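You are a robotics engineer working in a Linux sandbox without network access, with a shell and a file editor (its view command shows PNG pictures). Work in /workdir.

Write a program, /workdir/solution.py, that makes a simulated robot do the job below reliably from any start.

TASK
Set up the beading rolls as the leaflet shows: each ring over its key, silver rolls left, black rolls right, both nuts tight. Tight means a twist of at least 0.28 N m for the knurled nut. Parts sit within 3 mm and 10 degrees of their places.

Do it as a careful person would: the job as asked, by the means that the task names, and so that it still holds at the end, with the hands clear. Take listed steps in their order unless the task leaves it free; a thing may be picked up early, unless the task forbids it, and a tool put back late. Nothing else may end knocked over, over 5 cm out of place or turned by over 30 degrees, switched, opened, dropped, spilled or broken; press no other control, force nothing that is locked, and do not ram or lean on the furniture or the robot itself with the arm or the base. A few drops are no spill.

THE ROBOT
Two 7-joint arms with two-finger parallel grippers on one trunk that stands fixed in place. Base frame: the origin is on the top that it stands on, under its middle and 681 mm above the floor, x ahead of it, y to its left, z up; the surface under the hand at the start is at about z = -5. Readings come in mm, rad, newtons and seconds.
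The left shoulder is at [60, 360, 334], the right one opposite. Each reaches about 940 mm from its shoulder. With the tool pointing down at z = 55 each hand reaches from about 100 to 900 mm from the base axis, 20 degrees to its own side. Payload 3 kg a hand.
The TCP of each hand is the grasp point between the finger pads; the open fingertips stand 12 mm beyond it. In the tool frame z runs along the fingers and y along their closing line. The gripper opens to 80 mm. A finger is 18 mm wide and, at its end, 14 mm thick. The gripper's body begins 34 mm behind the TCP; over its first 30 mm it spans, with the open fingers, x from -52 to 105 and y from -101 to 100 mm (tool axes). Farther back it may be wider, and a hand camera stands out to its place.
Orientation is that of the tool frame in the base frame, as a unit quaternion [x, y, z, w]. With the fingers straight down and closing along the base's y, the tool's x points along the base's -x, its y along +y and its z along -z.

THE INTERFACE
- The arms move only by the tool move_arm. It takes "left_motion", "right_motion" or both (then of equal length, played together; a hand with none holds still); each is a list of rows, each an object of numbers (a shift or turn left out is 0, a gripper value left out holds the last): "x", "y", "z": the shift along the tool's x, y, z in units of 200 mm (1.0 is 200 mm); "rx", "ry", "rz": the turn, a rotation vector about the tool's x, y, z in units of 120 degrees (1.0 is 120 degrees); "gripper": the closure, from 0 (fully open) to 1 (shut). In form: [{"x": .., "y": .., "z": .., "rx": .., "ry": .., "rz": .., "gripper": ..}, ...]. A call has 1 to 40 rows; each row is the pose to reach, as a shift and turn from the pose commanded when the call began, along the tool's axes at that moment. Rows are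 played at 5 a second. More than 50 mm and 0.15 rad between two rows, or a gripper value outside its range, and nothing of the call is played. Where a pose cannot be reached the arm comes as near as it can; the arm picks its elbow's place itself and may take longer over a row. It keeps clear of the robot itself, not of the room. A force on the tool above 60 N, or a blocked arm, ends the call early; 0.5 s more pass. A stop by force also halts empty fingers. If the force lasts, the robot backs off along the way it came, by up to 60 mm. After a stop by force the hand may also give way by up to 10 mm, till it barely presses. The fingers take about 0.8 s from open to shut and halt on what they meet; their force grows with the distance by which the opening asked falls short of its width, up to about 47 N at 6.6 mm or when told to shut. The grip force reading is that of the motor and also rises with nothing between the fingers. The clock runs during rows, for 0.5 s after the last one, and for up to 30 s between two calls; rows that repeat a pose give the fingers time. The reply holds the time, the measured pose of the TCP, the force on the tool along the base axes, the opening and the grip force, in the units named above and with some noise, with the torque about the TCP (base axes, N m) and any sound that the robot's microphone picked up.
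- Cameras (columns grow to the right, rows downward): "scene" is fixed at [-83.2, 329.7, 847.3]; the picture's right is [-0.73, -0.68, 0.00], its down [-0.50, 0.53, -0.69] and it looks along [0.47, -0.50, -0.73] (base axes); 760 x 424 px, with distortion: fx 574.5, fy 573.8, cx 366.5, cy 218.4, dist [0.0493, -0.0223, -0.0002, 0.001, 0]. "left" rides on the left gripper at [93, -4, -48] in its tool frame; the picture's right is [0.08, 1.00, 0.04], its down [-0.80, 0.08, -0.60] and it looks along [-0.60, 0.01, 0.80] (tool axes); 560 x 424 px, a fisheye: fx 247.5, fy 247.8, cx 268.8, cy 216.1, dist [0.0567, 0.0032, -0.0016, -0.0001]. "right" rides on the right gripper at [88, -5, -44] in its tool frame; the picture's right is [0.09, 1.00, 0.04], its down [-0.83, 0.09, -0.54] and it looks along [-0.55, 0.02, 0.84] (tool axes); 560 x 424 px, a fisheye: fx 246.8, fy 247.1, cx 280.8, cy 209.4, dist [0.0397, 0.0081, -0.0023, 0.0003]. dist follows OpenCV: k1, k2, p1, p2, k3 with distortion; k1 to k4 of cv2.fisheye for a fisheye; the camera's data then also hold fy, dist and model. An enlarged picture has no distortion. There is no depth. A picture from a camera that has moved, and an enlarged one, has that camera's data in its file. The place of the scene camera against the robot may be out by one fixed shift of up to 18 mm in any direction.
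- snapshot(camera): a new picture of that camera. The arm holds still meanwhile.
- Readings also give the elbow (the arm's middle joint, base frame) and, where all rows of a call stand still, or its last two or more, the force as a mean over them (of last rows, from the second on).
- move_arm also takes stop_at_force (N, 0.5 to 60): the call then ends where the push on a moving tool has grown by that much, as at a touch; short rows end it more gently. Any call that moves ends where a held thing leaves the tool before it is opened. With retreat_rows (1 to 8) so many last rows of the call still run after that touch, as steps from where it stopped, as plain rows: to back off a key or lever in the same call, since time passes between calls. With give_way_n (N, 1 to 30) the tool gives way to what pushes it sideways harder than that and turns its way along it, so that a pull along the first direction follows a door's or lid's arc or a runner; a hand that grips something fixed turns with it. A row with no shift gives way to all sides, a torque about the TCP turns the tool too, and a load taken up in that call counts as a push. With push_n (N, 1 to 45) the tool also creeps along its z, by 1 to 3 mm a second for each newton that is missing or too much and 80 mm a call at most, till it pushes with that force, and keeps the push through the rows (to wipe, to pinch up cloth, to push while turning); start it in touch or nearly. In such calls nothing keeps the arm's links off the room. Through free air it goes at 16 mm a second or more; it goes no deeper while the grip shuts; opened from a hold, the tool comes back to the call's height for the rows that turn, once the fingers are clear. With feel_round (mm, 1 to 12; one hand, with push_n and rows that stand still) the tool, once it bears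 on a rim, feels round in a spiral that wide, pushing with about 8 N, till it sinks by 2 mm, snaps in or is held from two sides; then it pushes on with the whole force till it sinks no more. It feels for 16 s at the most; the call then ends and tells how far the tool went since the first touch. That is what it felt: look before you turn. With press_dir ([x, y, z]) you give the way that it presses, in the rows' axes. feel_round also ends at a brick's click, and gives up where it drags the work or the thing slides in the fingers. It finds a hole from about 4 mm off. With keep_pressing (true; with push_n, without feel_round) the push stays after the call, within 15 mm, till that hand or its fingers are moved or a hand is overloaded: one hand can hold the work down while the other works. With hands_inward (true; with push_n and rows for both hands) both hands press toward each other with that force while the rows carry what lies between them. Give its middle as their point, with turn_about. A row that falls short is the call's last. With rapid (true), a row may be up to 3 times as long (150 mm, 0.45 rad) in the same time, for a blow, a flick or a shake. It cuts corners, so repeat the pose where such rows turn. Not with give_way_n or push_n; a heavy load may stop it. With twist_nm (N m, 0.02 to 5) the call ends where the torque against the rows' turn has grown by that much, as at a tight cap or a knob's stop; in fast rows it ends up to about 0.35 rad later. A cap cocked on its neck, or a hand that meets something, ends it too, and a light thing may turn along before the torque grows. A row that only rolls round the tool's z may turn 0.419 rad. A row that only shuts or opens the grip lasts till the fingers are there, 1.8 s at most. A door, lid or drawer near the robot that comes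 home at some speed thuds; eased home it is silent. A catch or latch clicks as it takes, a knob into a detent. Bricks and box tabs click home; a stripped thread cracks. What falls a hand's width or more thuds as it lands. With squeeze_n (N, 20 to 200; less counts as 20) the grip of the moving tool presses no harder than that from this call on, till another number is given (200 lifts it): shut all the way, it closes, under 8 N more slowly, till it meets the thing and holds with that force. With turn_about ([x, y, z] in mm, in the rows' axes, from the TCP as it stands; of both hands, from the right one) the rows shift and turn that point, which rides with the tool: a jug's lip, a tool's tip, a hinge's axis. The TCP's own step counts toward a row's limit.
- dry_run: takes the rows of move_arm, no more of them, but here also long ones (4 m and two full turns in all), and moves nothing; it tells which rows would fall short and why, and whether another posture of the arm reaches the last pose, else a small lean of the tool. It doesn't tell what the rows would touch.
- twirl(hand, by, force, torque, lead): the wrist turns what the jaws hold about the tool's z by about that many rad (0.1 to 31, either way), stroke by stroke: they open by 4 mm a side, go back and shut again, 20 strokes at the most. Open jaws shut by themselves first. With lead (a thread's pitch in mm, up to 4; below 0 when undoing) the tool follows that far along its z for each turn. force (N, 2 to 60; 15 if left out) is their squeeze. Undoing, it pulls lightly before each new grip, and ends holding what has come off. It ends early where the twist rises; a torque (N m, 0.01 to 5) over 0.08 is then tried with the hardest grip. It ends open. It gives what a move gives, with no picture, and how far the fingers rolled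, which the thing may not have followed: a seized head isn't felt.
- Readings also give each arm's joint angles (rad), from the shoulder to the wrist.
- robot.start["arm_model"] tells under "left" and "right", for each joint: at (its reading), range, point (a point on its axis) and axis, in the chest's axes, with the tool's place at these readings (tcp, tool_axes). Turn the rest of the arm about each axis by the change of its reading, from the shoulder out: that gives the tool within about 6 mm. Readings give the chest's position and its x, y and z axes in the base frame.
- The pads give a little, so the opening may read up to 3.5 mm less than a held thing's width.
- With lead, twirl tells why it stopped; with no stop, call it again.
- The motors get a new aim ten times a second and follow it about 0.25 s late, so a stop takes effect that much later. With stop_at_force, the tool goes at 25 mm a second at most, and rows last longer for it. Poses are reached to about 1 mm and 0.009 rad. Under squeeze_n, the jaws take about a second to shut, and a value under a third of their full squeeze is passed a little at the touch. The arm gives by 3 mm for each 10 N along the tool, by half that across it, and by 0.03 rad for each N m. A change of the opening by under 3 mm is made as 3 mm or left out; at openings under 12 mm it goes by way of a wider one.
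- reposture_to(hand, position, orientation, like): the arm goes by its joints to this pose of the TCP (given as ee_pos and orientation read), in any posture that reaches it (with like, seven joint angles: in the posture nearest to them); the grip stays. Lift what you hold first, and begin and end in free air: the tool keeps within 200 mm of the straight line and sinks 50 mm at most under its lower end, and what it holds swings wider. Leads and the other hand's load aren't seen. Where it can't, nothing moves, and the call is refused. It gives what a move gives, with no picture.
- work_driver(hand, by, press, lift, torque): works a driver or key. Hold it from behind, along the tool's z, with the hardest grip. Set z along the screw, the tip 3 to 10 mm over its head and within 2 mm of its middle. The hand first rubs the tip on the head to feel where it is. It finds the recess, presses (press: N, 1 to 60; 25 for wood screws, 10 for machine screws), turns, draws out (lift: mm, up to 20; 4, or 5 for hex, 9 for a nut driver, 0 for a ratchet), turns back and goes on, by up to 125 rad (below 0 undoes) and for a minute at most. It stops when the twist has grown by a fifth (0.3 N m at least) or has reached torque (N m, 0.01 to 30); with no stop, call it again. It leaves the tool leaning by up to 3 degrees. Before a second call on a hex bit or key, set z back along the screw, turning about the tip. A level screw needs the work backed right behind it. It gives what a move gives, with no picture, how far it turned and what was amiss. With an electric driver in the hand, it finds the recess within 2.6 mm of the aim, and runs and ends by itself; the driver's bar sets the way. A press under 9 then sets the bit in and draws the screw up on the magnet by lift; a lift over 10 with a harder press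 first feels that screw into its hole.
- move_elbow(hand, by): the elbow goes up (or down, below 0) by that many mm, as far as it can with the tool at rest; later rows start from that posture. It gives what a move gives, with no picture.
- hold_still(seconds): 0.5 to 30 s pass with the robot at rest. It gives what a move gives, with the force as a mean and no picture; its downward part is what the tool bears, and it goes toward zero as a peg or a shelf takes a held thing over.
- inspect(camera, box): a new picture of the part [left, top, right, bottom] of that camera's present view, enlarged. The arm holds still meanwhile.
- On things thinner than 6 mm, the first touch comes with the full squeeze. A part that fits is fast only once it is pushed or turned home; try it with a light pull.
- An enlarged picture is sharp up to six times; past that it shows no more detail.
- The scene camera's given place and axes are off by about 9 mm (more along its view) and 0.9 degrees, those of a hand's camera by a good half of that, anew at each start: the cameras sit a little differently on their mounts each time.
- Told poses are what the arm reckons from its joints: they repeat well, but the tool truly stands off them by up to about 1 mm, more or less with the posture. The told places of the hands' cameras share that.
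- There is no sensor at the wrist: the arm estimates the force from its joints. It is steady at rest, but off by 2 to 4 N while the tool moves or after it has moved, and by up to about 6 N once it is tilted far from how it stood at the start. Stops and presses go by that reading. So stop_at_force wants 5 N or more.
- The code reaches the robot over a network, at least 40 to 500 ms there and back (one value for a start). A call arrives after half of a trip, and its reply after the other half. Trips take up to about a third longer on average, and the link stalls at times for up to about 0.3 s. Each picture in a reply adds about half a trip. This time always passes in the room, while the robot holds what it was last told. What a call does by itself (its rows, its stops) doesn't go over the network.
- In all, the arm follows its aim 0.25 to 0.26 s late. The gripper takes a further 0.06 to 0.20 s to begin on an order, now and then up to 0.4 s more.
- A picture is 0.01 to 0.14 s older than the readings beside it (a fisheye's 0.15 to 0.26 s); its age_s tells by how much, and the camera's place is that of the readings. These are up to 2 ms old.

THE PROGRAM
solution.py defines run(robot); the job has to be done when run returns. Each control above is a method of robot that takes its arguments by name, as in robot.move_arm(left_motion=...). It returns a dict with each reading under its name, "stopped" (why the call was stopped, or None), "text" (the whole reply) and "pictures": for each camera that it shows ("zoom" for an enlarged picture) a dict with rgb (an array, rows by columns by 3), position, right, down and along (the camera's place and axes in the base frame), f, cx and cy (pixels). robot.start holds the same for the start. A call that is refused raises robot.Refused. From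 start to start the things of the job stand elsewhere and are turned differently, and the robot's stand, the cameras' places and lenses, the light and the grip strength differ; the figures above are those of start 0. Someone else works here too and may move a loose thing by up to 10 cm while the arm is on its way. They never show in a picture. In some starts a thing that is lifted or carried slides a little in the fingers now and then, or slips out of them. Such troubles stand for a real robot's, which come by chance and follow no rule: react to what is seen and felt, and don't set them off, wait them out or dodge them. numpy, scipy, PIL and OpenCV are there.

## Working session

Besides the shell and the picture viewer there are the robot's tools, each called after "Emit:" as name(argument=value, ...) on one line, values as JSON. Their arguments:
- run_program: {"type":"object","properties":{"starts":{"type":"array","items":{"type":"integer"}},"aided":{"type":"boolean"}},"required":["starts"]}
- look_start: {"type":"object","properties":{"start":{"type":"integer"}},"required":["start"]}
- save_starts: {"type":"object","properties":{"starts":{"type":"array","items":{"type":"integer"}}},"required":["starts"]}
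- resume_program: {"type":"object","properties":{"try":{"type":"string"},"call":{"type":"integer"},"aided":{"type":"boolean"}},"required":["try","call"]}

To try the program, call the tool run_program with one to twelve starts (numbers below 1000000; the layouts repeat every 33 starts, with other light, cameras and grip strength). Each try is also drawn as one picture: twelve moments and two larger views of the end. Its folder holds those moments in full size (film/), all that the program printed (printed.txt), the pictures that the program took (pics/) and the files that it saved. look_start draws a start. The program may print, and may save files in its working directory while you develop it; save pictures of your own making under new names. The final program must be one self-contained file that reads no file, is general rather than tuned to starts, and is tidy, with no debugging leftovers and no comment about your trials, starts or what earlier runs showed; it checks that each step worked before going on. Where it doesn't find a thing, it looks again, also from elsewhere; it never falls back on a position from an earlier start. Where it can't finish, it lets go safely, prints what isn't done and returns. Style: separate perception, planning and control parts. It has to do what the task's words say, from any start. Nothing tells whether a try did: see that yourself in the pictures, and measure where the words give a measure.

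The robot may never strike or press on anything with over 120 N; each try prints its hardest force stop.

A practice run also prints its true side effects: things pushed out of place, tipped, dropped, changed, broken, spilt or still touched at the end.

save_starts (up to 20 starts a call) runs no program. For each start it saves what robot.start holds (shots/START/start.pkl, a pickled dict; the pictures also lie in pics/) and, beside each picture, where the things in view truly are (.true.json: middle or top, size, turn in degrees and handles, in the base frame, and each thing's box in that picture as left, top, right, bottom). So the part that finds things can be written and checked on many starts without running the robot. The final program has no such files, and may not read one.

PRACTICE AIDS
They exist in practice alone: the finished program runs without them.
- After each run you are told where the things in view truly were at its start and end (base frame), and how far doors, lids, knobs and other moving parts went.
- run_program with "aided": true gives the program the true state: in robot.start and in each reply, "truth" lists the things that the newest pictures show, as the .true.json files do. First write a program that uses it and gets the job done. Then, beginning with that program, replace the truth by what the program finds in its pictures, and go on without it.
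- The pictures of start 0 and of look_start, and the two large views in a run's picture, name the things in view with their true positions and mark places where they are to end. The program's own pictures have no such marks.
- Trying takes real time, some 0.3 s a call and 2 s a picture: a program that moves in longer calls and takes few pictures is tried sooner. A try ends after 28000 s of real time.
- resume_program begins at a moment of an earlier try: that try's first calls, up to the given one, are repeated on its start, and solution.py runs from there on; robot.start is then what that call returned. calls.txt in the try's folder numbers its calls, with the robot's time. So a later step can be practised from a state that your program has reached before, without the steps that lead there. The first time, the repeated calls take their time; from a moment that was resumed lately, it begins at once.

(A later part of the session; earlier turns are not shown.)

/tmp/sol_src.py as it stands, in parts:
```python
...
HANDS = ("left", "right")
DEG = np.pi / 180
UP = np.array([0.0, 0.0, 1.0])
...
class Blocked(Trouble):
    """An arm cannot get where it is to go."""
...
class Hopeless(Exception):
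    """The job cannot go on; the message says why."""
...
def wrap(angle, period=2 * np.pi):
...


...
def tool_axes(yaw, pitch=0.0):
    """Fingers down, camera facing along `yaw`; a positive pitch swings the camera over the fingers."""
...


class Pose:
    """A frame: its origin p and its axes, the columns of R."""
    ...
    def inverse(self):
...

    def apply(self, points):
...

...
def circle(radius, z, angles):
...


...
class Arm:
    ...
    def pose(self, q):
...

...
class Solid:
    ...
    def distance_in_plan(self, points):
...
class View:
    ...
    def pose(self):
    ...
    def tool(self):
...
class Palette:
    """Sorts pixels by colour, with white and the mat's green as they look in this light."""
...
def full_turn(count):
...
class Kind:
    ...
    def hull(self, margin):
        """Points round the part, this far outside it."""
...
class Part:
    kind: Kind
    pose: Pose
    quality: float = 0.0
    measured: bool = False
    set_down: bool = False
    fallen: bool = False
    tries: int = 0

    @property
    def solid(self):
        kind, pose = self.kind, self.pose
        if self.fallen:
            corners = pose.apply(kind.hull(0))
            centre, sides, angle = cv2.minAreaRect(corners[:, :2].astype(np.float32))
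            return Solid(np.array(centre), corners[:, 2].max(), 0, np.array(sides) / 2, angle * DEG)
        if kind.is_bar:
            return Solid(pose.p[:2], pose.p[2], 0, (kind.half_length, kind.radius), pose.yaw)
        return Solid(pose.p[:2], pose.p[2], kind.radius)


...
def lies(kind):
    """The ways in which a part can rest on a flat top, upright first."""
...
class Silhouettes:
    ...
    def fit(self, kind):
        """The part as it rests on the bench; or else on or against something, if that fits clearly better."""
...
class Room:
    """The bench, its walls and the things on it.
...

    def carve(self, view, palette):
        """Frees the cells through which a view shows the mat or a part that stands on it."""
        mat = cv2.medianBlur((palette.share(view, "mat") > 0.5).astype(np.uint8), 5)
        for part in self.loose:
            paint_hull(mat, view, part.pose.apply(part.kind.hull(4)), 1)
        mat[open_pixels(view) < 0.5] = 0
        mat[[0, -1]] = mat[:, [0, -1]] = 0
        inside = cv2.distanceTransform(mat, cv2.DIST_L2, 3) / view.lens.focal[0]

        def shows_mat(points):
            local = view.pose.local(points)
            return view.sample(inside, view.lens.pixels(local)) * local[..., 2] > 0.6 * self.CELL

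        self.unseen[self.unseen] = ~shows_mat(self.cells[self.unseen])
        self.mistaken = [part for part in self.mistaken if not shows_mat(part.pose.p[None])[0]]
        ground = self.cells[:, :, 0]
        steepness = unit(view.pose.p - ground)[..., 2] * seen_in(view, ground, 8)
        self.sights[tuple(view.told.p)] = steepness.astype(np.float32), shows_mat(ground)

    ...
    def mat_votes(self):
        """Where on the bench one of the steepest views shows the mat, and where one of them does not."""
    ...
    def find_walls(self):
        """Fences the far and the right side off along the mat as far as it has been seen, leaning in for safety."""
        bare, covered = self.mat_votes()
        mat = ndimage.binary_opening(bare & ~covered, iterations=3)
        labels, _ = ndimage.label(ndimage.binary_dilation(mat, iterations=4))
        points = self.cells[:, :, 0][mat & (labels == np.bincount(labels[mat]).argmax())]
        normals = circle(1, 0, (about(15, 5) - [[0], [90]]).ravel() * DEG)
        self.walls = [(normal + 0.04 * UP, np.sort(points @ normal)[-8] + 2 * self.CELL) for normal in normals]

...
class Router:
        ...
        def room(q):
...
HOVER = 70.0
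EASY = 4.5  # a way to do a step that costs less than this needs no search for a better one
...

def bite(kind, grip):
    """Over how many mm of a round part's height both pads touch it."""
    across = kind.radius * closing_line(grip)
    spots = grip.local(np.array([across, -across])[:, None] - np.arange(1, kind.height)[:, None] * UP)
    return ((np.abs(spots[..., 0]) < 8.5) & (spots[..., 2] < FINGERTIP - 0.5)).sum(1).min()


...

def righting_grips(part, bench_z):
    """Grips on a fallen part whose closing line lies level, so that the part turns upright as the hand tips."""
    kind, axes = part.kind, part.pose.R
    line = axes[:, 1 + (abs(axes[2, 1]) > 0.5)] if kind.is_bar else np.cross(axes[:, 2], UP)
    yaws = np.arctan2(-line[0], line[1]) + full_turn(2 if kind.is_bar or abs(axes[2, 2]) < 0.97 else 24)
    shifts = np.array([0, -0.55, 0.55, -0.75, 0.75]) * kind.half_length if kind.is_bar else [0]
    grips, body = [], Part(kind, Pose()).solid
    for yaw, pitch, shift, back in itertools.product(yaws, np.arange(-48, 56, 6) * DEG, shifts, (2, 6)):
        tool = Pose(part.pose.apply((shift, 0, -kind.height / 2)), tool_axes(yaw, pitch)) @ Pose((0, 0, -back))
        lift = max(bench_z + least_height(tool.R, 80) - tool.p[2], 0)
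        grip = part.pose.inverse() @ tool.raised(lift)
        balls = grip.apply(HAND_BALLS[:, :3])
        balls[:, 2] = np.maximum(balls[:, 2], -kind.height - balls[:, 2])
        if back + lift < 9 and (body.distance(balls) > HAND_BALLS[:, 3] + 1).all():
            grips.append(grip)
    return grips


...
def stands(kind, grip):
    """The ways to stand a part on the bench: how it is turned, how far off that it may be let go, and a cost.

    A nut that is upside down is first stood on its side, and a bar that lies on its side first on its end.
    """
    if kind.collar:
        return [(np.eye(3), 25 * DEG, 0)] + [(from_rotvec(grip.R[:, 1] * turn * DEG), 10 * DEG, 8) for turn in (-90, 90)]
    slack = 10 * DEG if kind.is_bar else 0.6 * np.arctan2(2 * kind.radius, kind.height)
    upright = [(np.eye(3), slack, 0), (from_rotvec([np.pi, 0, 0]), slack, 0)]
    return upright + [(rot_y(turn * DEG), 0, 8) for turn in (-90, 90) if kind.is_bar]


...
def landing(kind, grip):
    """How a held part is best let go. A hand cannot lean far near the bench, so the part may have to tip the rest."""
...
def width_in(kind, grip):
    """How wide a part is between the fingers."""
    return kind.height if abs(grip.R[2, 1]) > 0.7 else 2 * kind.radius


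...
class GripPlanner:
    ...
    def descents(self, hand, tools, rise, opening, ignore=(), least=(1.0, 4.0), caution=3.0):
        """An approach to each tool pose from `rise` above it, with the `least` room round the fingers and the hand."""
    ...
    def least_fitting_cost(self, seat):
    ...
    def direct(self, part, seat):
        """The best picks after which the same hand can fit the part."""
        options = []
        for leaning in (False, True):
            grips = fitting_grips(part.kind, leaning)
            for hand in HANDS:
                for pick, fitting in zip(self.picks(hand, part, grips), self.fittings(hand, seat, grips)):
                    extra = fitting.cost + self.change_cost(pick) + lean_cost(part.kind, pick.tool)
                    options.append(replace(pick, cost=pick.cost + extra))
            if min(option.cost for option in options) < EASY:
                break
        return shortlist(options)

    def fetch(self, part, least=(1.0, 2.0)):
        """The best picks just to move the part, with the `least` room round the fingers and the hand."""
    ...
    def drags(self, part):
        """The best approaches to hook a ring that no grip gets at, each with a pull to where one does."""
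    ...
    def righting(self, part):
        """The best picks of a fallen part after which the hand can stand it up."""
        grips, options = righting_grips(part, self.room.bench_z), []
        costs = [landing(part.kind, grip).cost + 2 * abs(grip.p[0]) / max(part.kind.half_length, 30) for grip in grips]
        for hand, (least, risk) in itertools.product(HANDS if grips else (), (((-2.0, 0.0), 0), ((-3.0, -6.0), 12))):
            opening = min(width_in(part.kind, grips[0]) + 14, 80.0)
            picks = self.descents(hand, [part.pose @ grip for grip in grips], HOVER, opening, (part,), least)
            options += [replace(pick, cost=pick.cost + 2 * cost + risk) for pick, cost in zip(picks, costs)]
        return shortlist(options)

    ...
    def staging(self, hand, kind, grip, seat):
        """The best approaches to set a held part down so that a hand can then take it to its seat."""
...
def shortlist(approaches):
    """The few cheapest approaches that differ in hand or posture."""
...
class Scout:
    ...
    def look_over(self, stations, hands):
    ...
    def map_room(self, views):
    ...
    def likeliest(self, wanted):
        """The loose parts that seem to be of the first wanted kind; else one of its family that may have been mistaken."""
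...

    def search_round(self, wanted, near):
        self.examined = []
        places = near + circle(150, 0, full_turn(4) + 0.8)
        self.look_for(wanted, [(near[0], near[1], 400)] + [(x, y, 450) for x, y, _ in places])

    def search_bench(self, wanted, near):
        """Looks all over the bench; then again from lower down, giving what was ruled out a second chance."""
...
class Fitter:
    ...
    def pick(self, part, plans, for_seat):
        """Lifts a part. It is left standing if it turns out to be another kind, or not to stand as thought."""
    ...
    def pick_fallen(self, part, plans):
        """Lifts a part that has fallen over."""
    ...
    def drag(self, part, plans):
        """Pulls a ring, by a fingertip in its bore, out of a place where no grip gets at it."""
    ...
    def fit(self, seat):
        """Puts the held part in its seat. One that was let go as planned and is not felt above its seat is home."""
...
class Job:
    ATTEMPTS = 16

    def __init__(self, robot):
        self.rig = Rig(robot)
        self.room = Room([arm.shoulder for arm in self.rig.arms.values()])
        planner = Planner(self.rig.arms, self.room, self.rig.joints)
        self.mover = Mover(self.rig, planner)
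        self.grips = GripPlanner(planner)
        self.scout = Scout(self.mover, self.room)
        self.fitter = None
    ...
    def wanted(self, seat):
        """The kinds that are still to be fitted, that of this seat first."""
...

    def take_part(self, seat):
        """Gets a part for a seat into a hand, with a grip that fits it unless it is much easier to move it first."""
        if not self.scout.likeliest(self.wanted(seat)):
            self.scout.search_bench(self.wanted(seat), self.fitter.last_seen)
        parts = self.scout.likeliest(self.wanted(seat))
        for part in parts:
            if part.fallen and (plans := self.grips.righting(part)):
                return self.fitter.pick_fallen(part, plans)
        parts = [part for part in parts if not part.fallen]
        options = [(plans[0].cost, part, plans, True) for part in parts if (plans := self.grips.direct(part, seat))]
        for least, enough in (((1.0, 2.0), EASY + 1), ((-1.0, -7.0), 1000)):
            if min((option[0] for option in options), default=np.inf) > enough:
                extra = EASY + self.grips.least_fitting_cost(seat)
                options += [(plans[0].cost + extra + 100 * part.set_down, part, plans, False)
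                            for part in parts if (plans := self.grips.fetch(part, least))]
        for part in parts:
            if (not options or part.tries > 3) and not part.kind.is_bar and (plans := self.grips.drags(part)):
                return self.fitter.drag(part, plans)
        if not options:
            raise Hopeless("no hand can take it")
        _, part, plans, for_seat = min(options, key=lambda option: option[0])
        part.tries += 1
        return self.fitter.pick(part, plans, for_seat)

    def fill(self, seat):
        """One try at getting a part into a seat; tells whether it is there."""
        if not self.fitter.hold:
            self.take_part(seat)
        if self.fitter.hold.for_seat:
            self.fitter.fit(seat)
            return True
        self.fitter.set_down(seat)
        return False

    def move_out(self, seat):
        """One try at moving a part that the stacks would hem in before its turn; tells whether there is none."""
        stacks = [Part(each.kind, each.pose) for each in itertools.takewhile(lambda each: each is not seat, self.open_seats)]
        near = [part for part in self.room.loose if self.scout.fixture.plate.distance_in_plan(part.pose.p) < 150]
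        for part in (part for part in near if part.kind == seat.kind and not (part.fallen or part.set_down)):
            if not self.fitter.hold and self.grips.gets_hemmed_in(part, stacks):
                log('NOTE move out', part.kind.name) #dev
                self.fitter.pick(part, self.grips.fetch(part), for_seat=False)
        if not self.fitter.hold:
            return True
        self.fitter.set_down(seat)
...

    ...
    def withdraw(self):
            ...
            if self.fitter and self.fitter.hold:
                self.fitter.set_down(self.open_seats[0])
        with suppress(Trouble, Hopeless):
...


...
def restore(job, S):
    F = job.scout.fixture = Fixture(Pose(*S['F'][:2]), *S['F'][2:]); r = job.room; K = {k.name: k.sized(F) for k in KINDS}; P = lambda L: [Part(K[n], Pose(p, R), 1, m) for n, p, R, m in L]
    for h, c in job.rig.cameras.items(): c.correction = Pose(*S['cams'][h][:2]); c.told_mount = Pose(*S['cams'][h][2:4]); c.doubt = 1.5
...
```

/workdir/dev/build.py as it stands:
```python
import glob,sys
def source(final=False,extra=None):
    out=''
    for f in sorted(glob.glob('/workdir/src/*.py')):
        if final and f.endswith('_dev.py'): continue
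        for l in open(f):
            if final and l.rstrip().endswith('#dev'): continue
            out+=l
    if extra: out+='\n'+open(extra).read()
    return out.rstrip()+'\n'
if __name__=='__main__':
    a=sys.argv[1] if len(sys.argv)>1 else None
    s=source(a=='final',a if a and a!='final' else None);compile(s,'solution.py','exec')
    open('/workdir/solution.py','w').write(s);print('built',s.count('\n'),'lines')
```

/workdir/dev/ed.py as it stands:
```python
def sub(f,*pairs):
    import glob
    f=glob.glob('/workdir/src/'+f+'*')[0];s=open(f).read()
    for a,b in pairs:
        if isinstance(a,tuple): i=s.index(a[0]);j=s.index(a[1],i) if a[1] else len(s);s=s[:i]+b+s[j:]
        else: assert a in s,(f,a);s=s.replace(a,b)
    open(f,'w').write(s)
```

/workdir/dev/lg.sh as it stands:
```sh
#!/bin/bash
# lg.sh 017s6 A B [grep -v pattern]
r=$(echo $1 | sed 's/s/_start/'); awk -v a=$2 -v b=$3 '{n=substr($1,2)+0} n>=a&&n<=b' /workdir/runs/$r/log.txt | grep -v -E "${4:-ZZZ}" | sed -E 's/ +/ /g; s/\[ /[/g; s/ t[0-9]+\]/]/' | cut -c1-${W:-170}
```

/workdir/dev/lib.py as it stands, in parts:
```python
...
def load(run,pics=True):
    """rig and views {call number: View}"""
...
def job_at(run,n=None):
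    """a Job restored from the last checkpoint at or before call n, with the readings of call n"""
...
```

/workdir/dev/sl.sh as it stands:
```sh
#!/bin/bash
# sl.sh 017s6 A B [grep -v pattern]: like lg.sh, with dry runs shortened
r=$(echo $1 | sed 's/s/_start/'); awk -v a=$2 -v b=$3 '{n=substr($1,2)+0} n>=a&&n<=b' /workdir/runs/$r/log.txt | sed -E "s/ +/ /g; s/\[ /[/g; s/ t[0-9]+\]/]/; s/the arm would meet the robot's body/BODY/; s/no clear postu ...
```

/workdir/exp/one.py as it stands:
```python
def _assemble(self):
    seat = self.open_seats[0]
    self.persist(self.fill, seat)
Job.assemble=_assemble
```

```bash
cd /workdir && cat > /tmp/e.py <<'X'
exec(open('/workdir/dev/ed.py').read())
sub('44',(('''def righting_grips(''','''    shifts = np.array([0, -0.55'''),'''def righting_grips(part, bench_z):
    """Grips on a fallen part whose closing line lies level, so that the part turns upright as the hand tips.

    A ring that has rolled against something may have to be taken by its faces instead, and be moved as it lies.
    """
    kind, axes = part.kind, part.pose.R
    line = axes[:, 1 + (abs(axes[2, 1]) > 0.5)] if kind.is_bar else np.cross(axes[:, 2], UP)
    count = 2 if kind.is_bar else 4 if abs(axes[2, 2]) < 0.5 else 2 if abs(axes[2, 2]) < 0.97 else 24
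    yaws = np.arctan2(-line[0], line[1]) + full_turn(count)
'''),
('''    """
    if kind.collar:
        return [(np.eye(3), 25''','''    """
    if not kind.is_bar and by_faces(grip):
        return [(tool_axes(0.0) @ grip.R.T, 0, 8)]
    if kind.collar:
        return [(np.eye(3), 25'''),
('''    return kind.height if abs(grip.R[2, 1]) > 0.7 else 2 * kind.radius''','''    return kind.height if by_faces(grip) else 2 * kind.radius'''),
('''def bite(kind, grip):''','''def by_faces(grip):
    return abs(grip.R[2, 1]) > 0.7


def bite(kind, grip):'''))
sub('60',('''    def search_round(self''','''    def map_round(self, point):
        """Maps the room round a place better, by views from all sides."""
        self.map_room(self.look_over((point + circle(200, 0, full_turn(6)))[:, :2], HANDS))

    def search_round(self'''))
sub('30',('''    def carve(self''','''    def neighbours(self, part):
        """The upright loose parts that stand within a finger's room of a part, the nearest first."""
        outline = part.pose.apply(part.kind.hull(0))
        gaps = {other: other.solid.distance_in_plan(outline).min() for other in self.loose if not (other is part or other.fallen)}
        return [other for other in sorted(gaps, key=gaps.get) if gaps[other] < 28]

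    def carve(self'''),
('''        labels, _ = ndimage.label(ndimage.binary_dilation(mat, iterations=4))
''','''        patches, _ = ndimage.label(mat)
        wide = mat & (np.bincount(patches.ravel())[patches] > 300)
        labels, _ = ndimage.label(ndimage.binary_dilation(mat, iterations=4) | ndimage.binary_dilation(wide, iterations=12))
'''))
sub('70',(('''    def take_part(self''','''    def move_out('''),'''    def pick_options(self, parts, seat):
        """Ways to pick one of these parts, as (cost, part, approaches, whether the grip also fits it)."""
        options = [(plans[0].cost, part, plans, True) for part in parts if (plans := self.grips.direct(part, seat))]
        for least, enough in (((1.0, 2.0), EASY + 1), ((-1.0, -7.0), 1000)):
            if min((option[0] for option in options), default=np.inf) > enough:
                extra = EASY + self.grips.least_fitting_cost(seat)
                options += [(plans[0].cost + extra + 100 * part.set_down, part, plans, False)
                            for part in parts if (plans := self.grips.fetch(part, least))]
        return options

    def make_room(self, part):
        """Frees a part that the hands do not get at: by a better map, by lifting a neighbour or by dragging it out."""
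        if not part.mapped_round:
            part.mapped_round = True
            self.scout.map_round(part.pose.p)
            raise Blocked("no hand can take it")
        for other in self.room.neighbours(part):
            if not other.set_down and (plans := self.grips.fetch(other)):
                return self.fitter.pick(other, plans, for_seat=False)
        if not (part.fallen or part.kind.is_bar) and (plans := self.grips.drags(part)):
            return self.fitter.drag(part, plans)
        return None

    def take_part(self, seat):
        """Gets a part for a seat into a hand, with a grip that fits it unless it is much easier to move it first."""
        if not self.scout.likeliest(self.wanted(seat)):
            self.scout.search_bench(self.wanted(seat), self.fitter.last_seen)
        parts = self.scout.likeliest(self.wanted(seat))
        for part in parts:
            if part.fallen and (plans := self.grips.righting(part)):
                return self.fitter.pick_fallen(part, plans)
        options = self.pick_options([part for part in parts if not part.fallen], seat)
        for part in parts:
            if not options or part.tries == self.TRIES_AS_IT_STANDS:
                self.make_room(part)
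            if self.fitter.hold:
                return None
        if not options:
            raise Hopeless("no hand can take it")
        _, part, plans, for_seat = min(options, key=lambda option: option[0])
        part.tries += 1
        return self.fitter.pick(part, plans, for_seat)

    def set_down(self, seat):
        """Stands the held part where a hand can take it on to this seat, or to its own if it is another kind."""
        self.fitter.set_down(min([seat, *self.open_seats], key=lambda each: each.kind != self.fitter.hold.kind))

    def fill(self, seat):
        """One try at getting a part into a seat; tells whether it is there."""
        if not self.fitter.hold:
            self.take_part(seat)
        if self.fitter.hold.for_seat:
            self.fitter.fit(seat)
            return True
        self.set_down(seat)
        return False

'''),
('''    ATTEMPTS = 16
''','''    ATTEMPTS = 20
    TRIES_AS_IT_STANDS = 4
'''),
('''        self.fitter.set_down(seat)
        return False

    def persist''','''        self.set_down(seat)
        return False

    def persist'''),
('self.fitter.set_down(self.open_seats[0])','self.set_down(self.open_seats[0])'))
sub('26',('''    tries: int = 0
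''','''    mapped_round: bool = False
    tries: int = 0
'''))
X
python3 /tmp/e.py
cat > /tmp/t5.py <<'X'
exec(open('/workdir/dev/lib.py').read())
def old(self):
    bare, covered = self.mat_votes()
    mat = ndimage.binary_opening(bare & ~covered, iterations=3)
    labels, _ = ndimage.label(ndimage.binary_dilation(mat, iterations=4))
    P = self.cells[:, :, 0][mat & (labels == np.bincount(labels[mat]).argmax())]
    return [round(np.sort(P[:,0])[-8]+16),round(np.sort(-P[:,1])[-8]+16)]
for run in sorted(glob.glob('runs/03[0568]_*')+glob.glob('runs/02[35]_*')):
    rig,V=load(run,set(range(36)));S=[v for v in V.values() if v.pose.p[2]>480];pal=Palette(S[:4]);room=Room([a.shoulder for a in rig.arms.values()]);o=''
    for i,v in enumerate(S,1):
        room.carve(v,pal)
        if i in(4,6,len(S)):
            room.find_walls();a=old(room);b=[round(room.walls[k][1]) for k in (3,10)]
            if a!=b: o+=f' {i}:{a}->{b}'
    if o: print(run,o,b,flush=True)
X
timeout 560 python3 /tmp/t5.py
```

```text
runs/025_start14  10:[832, 656]->[832, 688] [832, 688]
runs/030_start32  4:[712, 320]->[712, 824] 6:[712, 264]->[712, 824] 8:[712, 264]->[712, 824] [712, 824]
runs/036_start65  4:[648, 248]->[648, 816] [712, 816]
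runs/038_start113  10:[848, 680]->[848, 720] [848, 720]
runs/038_start114  6:[704, 248]->[784, 800] 10:[720, 248]->[784, 800] [784, 800]
```

```bash
cd /workdir && W=170 dev/sl.sh 038s101 180 290 "hop|way |False" | head -30; ls runs/038_start101/state*; cat src/29_fallen.py | sed -n 1,98p
```

```text
[180] measure short spacer [-0.57 -0.94 0.18] dz 0.18 dyaw -4.42 q 0.85
[182] grasp -1.21
[183] approach left [296.4 -93.19 129.07] cost 0.18 [0.92 0.08 0.17 2.34 -0.02 0.73 -3.06]
[185] move_arm  row 6 (left hand): the held thing left the tool', 'heard': 'thud'}
[186] TROUBLE Slipped('the part slipped out of the fingers')
[193] stock short spacer [289.64 -273.73 14.79] -171.2 0.63 (0.9, -11.0, 0.78, 1, 1.0) True
[193] approach left [129.37 -67.45 13.9 ] cost 2.53 [-0.08 1. 1.33 2.49 -1.37 0.98 -0.73]
[204] measure short spacer [0.63 -0.92 0.02] dz 0.02 dyaw 1.89 q 0.9
[206] grasp -0.51
[207] approach left [296.4 -93.19 129.07] cost 0.17 [0.91 0.08 0.18 2.34 -0.02 0.73 -2.88]
[209] move_arm  row 7 (left hand): the held thing left the tool', 'heard': 'thud'}
[210] TROUBLE Slipped('the part slipped out of the fingers')
[253] NOTE examined short spacer [-100.98 139.53 7.09] 4 True 0.18
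[286] NOTE examined short spacer [141.09 -171.53 7.09] 4 True 0.63
[286] approach left [289.64 -273.73 13.9 ] cost 2.85 [1.1 0.71 0.13 1.7 -0.13 0.74 0.41]
runs/038_start101/state117.gz
runs/038_start101/state136.gz
runs/038_start101/state155.gz
runs/038_start101/state175.gz
runs/038_start101/state308.gz
runs/038_start101/state94.gz


# ======================================================================================
# Perception: a part that has fallen over
# ======================================================================================

def lies(kind):
    """The ways in which a part can rest on a flat top, upright first."""
    if kind.is_bar:
        return [np.eye(3), from_rotvec([np.pi / 2, 0, 0]), rot_y(np.pi / 2)]
    return [rot_y(tilt * DEG) for tilt in ((0, 50, 90, 180) if kind.collar else (0, 90))]


class Silhouettes:
    """Near views of one thing from several sides, to which a part is fitted however it lies."""

    SHARPNESS = 1.6  # pixels per mm

    def __init__(self, views, palette, colour, spot, room):
        self.views, self.room = views, room
        self.scales = [self.SHARPNESS / view.pixels_per_mm(spot) for view in views]
        self.weights = [self.weight(view, scale, palette, colour) for view, scale in zip(views, self.scales)]
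        self.edges = [Edges(view, max(0.7 * view.pixels_per_mm(spot), 1)) for view in views]
        cells = offsets(x=about(48, 4), y=about(48, 4), z=np.arange(4, 40, 4))[:, :3] + [*spot[:2], room.bench_z]
        filled = np.prod([palette.share_at(view, colour, cells) for view in views], 0)
        filled *= room.distance(cells, (BENCH, *room.mistaken)) > 3
        self.middle = spot
        for _ in range(4):
            near = np.exp(-(np.linalg.norm(cells - self.middle, axis=1) / 30) ** 2)
            self.middle = np.average(cells, 0, (filled + 1e-6) * near)

    def weight(self, view, scale, palette, colour):
        """An image that is 1 where the thing shows, -1 where it is not, and 0 where that cannot be told."""
        shown = palette.share(view, colour)
        weight = (2 * np.maximum(shown, ndimage.binary_fill_holes(shown > 0.5)) - 1) * open_pixels(view)
        for part in self.room.loose + self.room.mounted:
            paint_hull(weight, view, part.pose.apply(part.kind.hull(1)), 0)
        return cv2.resize(weight, None, fx=scale, fy=scale, interpolation=cv2.INTER_AREA)

    def masks(self, bodies, pose):
        for view, scale, weight in zip(self.views, self.scales, self.weights):
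            mask = np.zeros(weight.shape, np.float32)
            for body in bodies:
                paint_hull(mask, view, pose.apply(body), 1, scale)
            yield mask

    def cover(self, bodies, pose):
        return sum(float(np.vdot(mask, weight)) for mask, weight in zip(self.masks(bodies, pose), self.weights))

    def likeness(self, bodies, pose):
        """From 0 to 1: how well the thing fills the part's outline and keeps within it."""
        shares = []
        for mask, weight in zip(self.masks(bodies, pose), self.weights):
            fringe = cv2.dilate(mask, np.ones((13, 13))) - mask
            hit, missed, beyond = (np.vdot(area, np.maximum(sign * weight, 0)) for area, sign in ((mask, 1), (mask, -1), (fringe, 1)))
            shares.append(hit / max(hit + missed + beyond, 0.5 * mask.sum(), 1))
        return float(np.mean(shares))

    def climb(self, bodies, pose, freedoms):
        """Nudges a pose, by ever smaller steps, as long as it covers the thing better."""
        best, size = self.cover(bodies, pose), np.abs(bodies[0]).max()
        changes = (np.eye(6) / np.repeat([1, size], 3))[freedoms]
        for step in np.repeat([4, 2, 1, 0.5], 5):
            for change in np.concatenate([changes, -changes]):
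                trial = nudged(pose, step * change, np.eye(3))
                if (cover := self.cover(bodies, trial)) > best:
                    best, pose = cover, trial
        return pose

    def sharpen(self, kind, pose, propped):
        """Moves a part from where its colour shows onto its edges, as metal mirrors the mat. The pose is its middle's."""
        middle, size = Pose((0, 0, kind.height / 2)), max(kind.radius, kind.half_length)
        searches = [offsets(x=about(6, 1), y=about(3, 1), rz=about(3, 1) / size)]
        if propped:
            searches += [offsets(x=about(2, 1), z=about(5, 1), ry=about(4, 1) / size), offsets(y=about(2, 1), rx=about(0.2, 0.05))]
        for changes in searches + [offsets(x=about(1, 0.5), y=about(1, 0.5), rz=about(1, 0.33) / size)]:
            lengthwise = pose.R[:, 0 if kind.is_bar else 2]
            axes, top = rot_z(np.arctan2(lengthwise[1], lengthwise[0])), pose @ middle
            outlines = [placed(kind.seen_outline(top.local(edges.view.pose.p)), middle) for edges in self.edges]
            scores = np.mean([mean_support(edges, nudged_outlines(outline, pose, changes, axes))
                              for edges, outline in zip(self.edges, outlines)], 0)
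            pose = nudged(pose, changes[scores.argmax()], axes)
        quality = scores.max() * np.sqrt(self.likeness(kind.bodies, pose @ middle)) * (1 - 0.12 * propped)
        log('fit', kind.name, propped, pose.p, pose.R[2], scores.max(), quality) #dev
        return Part(kind, pose @ middle, float(quality), fallen=propped or pose.tilt > DEG)

    def fit(self, kind):
        """The part as it rests on the bench; or else on or against something, if that fits clearly better."""
        bodies, parts = [body + kind.height / 2 * UP for body in kind.bodies], []
        for lie in lies(kind):
            place = [*self.middle[:2], self.room.bench_z - (np.concatenate(bodies) @ lie[2]).min()]
            yaws = full_turn(24)[:1 if abs(lie[2, 2]) > 0.99 and not kind.is_bar else 24 if kind.collar else 12]
            starts = sorted((Pose(place, rot_z(yaw) @ lie) for yaw in yaws), key=lambda start: -self.cover(bodies, start))
            poses = [self.climb(bodies, start, [0, 1, 5]) for start in starts[:2]]
            poses += [self.climb(bodies, start, [0, 1]) for start in starts if kind.keyway]
            parts += [self.sharpen(kind, pose, propped=False) for pose in poses]
            parts += [self.sharpen(kind, self.climb(bodies, start, slice(6)), propped=True) for start in starts[:9:3]]
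        return max(parts, key=lambda part: part.quality)
```

```bash
cd /workdir && cat > /tmp/e.py <<'X'
exec(open('/workdir/dev/ed.py').read())
sub('44',(('''        grips, options = righting_grips(part''','''        return shortlist(options)

    def free_spots'''),'''        every, options, margins = righting_grips(part, self.room.bench_z), [], (((-2.0, 0.0), 0), ((-3.0, -6.0), 12))
        for width in {width_in(part.kind, grip) for grip in every}:
            grips = [grip for grip in every if width_in(part.kind, grip) == width]
            costs = [landing(part.kind, grip).cost + 2 * abs(grip.p[0]) / max(part.kind.half_length, 30) for grip in grips]
            for hand, (least, risk) in itertools.product(HANDS, margins):
                picks = self.descents(hand, [part.pose @ grip for grip in grips], HOVER, min(width + 14, 80.0), (part,), least)
                options += [replace(pick, cost=pick.cost + 2 * cost + risk) for pick, cost in zip(picks, costs)]
'''))
sub('95',('Part(K[n], Pose(p, R), 1, m)','Part(K[n], Pose(p, R), 1, m, fallen=R[2,2]<.999)'))
X
python3 /tmp/e.py
cat > /tmp/t3.py <<'X'
VERBOSE=1
exec(open('/workdir/dev/lib.py').read())
job=job_at('038_start101',308);G=job.grips;r=job.room
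part=[p for p in r.loose if p.kind.name=='short spacer'][0];print(part.pose.p,part.pose.R[:,2],[p.kind.name for p in r.neighbours(part)])
for a in G.righting(part):
    g=part.pose.inverse()@a.tool;print(a.hand,round(a.cost,1),round(wrap(a.tool.yaw-np.pi)/DEG),round(180-a.tool.tilt/DEG),a.opening,landing(part.kind,g).pose.p,landing(part.kind,g).cost,len(G.staging(a.hand,part.kind,g,job.open_seats[0])))
X
python3 /tmp/t3.py; dev/res.sh 038_start101 308 exp/one.py
```

```text
[ 145.68 -161.01   15.6 ] [0.31 0.95 0.  ] ['twin grooved roll']
left 20.8 162 18 29.390113285957092 [ 0.   -7.7  16.18] 8.0 4
left 20.8 -18 18 29.390113285957092 [-0.    7.7  16.18] 8.0 4
left 21.5 162 6 29.390113285957092 [ 0.   -7.7  16.11] 8.0 4
left 22.4 -18 0 29.390113285957092 [-0.   7.7 16.2] 8.0 4
built 3124 lines
```

Emit:
resume_program(try="038_start101", call=308)

```text
start 101: the program ran to its end; ended at 621 s after 45 calls; force stops 0; side effects: none; picture: runs/039_start101/film.png
truly, at the start (base frame, mm): long spacer middle [412.0, -183.0, 11.0], turned -89.0 degrees; triple ridged roll middle [367.0, -249.0, 11.0], turned -152.0 degrees; short spacer middle [266.0, -300.0, 7.0], turned -80.0 degrees; twin ridged roll middle [417.0, 69.0, 13.0], turned -130.0 degrees; brass bush middle [301.0, 128.0, 7.0], turned 128.0 degrees; long spacer middle [467.0, 209.0, 11.0], turned 119.0 degrees; triple grooved roll middle [478.0, 141.0, 11.0], turned 113.0 degrees; short spacer middle [129.0, -68.0, 7.0], turned -30.0 degrees; twin grooved roll middle [178.0, -193.0, 13.0], turned -50.0 degrees; brass bush middle [235.0, -517.0, 7.0], turned -130.0 degrees; steady bridge middle [413.0, -463.0, 7.0], turned -144.0 degrees; rim guide middle [308.0, 207.0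, 13.0], turned -65.0 degrees; knurled nut middle [244.0, -441.0, 8.0], turned -149.0 degrees; knurled nut middle [422.0, -327.0, 8.0], turned 41.0 degrees; leaflet middle [575.0, -119.0, 119.0], turned -89.0 degrees; deionised water jug middle [603.0, -548.0, 127.0], turned 121.0 degrees
truly, at the end (base frame, mm): long spacer middle [298.0, -159.0, 32.0], turned -88.0 degrees; triple ridged roll middle [296.0, -94.0, 57.0], turned -91.0 degrees; short spacer middle [298.0, -158.0, 77.0], turned -88.0 degrees; twin ridged roll middle [417.0, 69.0, 13.0], turned -130.0 degrees; brass bush middle [301.0, 128.0, 7.0], turned 128.0 degrees; long spacer middle [296.0, -94.0, 32.0], turned -88.0 degrees; triple grooved roll middle [298.0, -158.0, 57.0], turned -90.0 degrees; short spacer middle [299.0, 39.0, 15.0], turned 60.0 degrees; twin grooved roll middle [178.0, -193.0, 13.0], turned -50.0 degrees; brass bush middle [235.0, -517.0, 7.0], turned -130.0 degrees; steady bridge middle [413.0, -463.0, 7.0], turned -144.0 degrees; rim guide middle [308.0, 207.0, 13.0], turned -65.0 degrees; knurled nut middle [244.0, -441.0, 8.0], turned -149.0 degrees; knurled nut middle [422.0, -327.0, 8.0], turned 41.0 degrees
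The roll set is assembled.
```

```bash
cd /workdir && W=170 dev/sl.sh 039s101 0 50 "hop|way |False" | head -30;  grep -c . runs/039_start101/log.txt; python3 - <<'X'
exec(open('/workdir/dev/lib.py').read())
job=job_at('038_start101',308)
print([(p.kind.name,p.pose.p.round(),p.fallen) for p in job.room.loose if 'spacer' in p.kind.name])
X
```

```text
[0] approach left [143.86 -168.51 17.5 ] cost 20.79 [0.69 0.55 0.65 2.15 -0.09 0.72 -2.08]
[5] grasp -0.19
[6] approach left [300. 40. 17.58] cost 1.27 [0.67 0.13 0.23 2.72 -0.1 0.3 -1.1 ]
[9] set down [-0.4 -0. 0.02] 8.0 90.0 0.0
[11] TROUBLE Lost('it does not come to stand upright')
[20] stock short spacer [297.11 -297.51 14.79] -154.6 0.62 (0.62, -0.2, 0.5, 1, 1.0) True
[20] approach left [297.11 -297.51 13.9 ] cost 1.98 [1.09 0.78 0.16 1.57 -0.15 0.8 0.36]
[28] measure short spacer [-0.34 -1.81 0.08] dz 0.08 dyaw -7.16 q 0.8
[30] grasp -0.71
[31] approach left [298.13 -157.98 129.07] cost 0.14 [0.89 0.24 0.26 2.13 -0.08 0.79 -0.17]
[35] held [0.07 0.1 0.7 ] [-0.19 0.03 -0.22] q 0.67
[37] slide [-0.05 0.57 0.04] [0.5 -1.4 1. ]
[38] slide [-0.25 -0.23 0.43] [1.4 1.6 0.6]
[42] SEATED right short spacer [-0.31 1.11 3.25] q 0.31
[44] real 89.92 cpu 7.81
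28
[('short spacer', array([ 146., -161.,   16.]), np.True_)]
```

```bash
cd /workdir; python3 dev/build.py
```

```text
built 3107 lines
```

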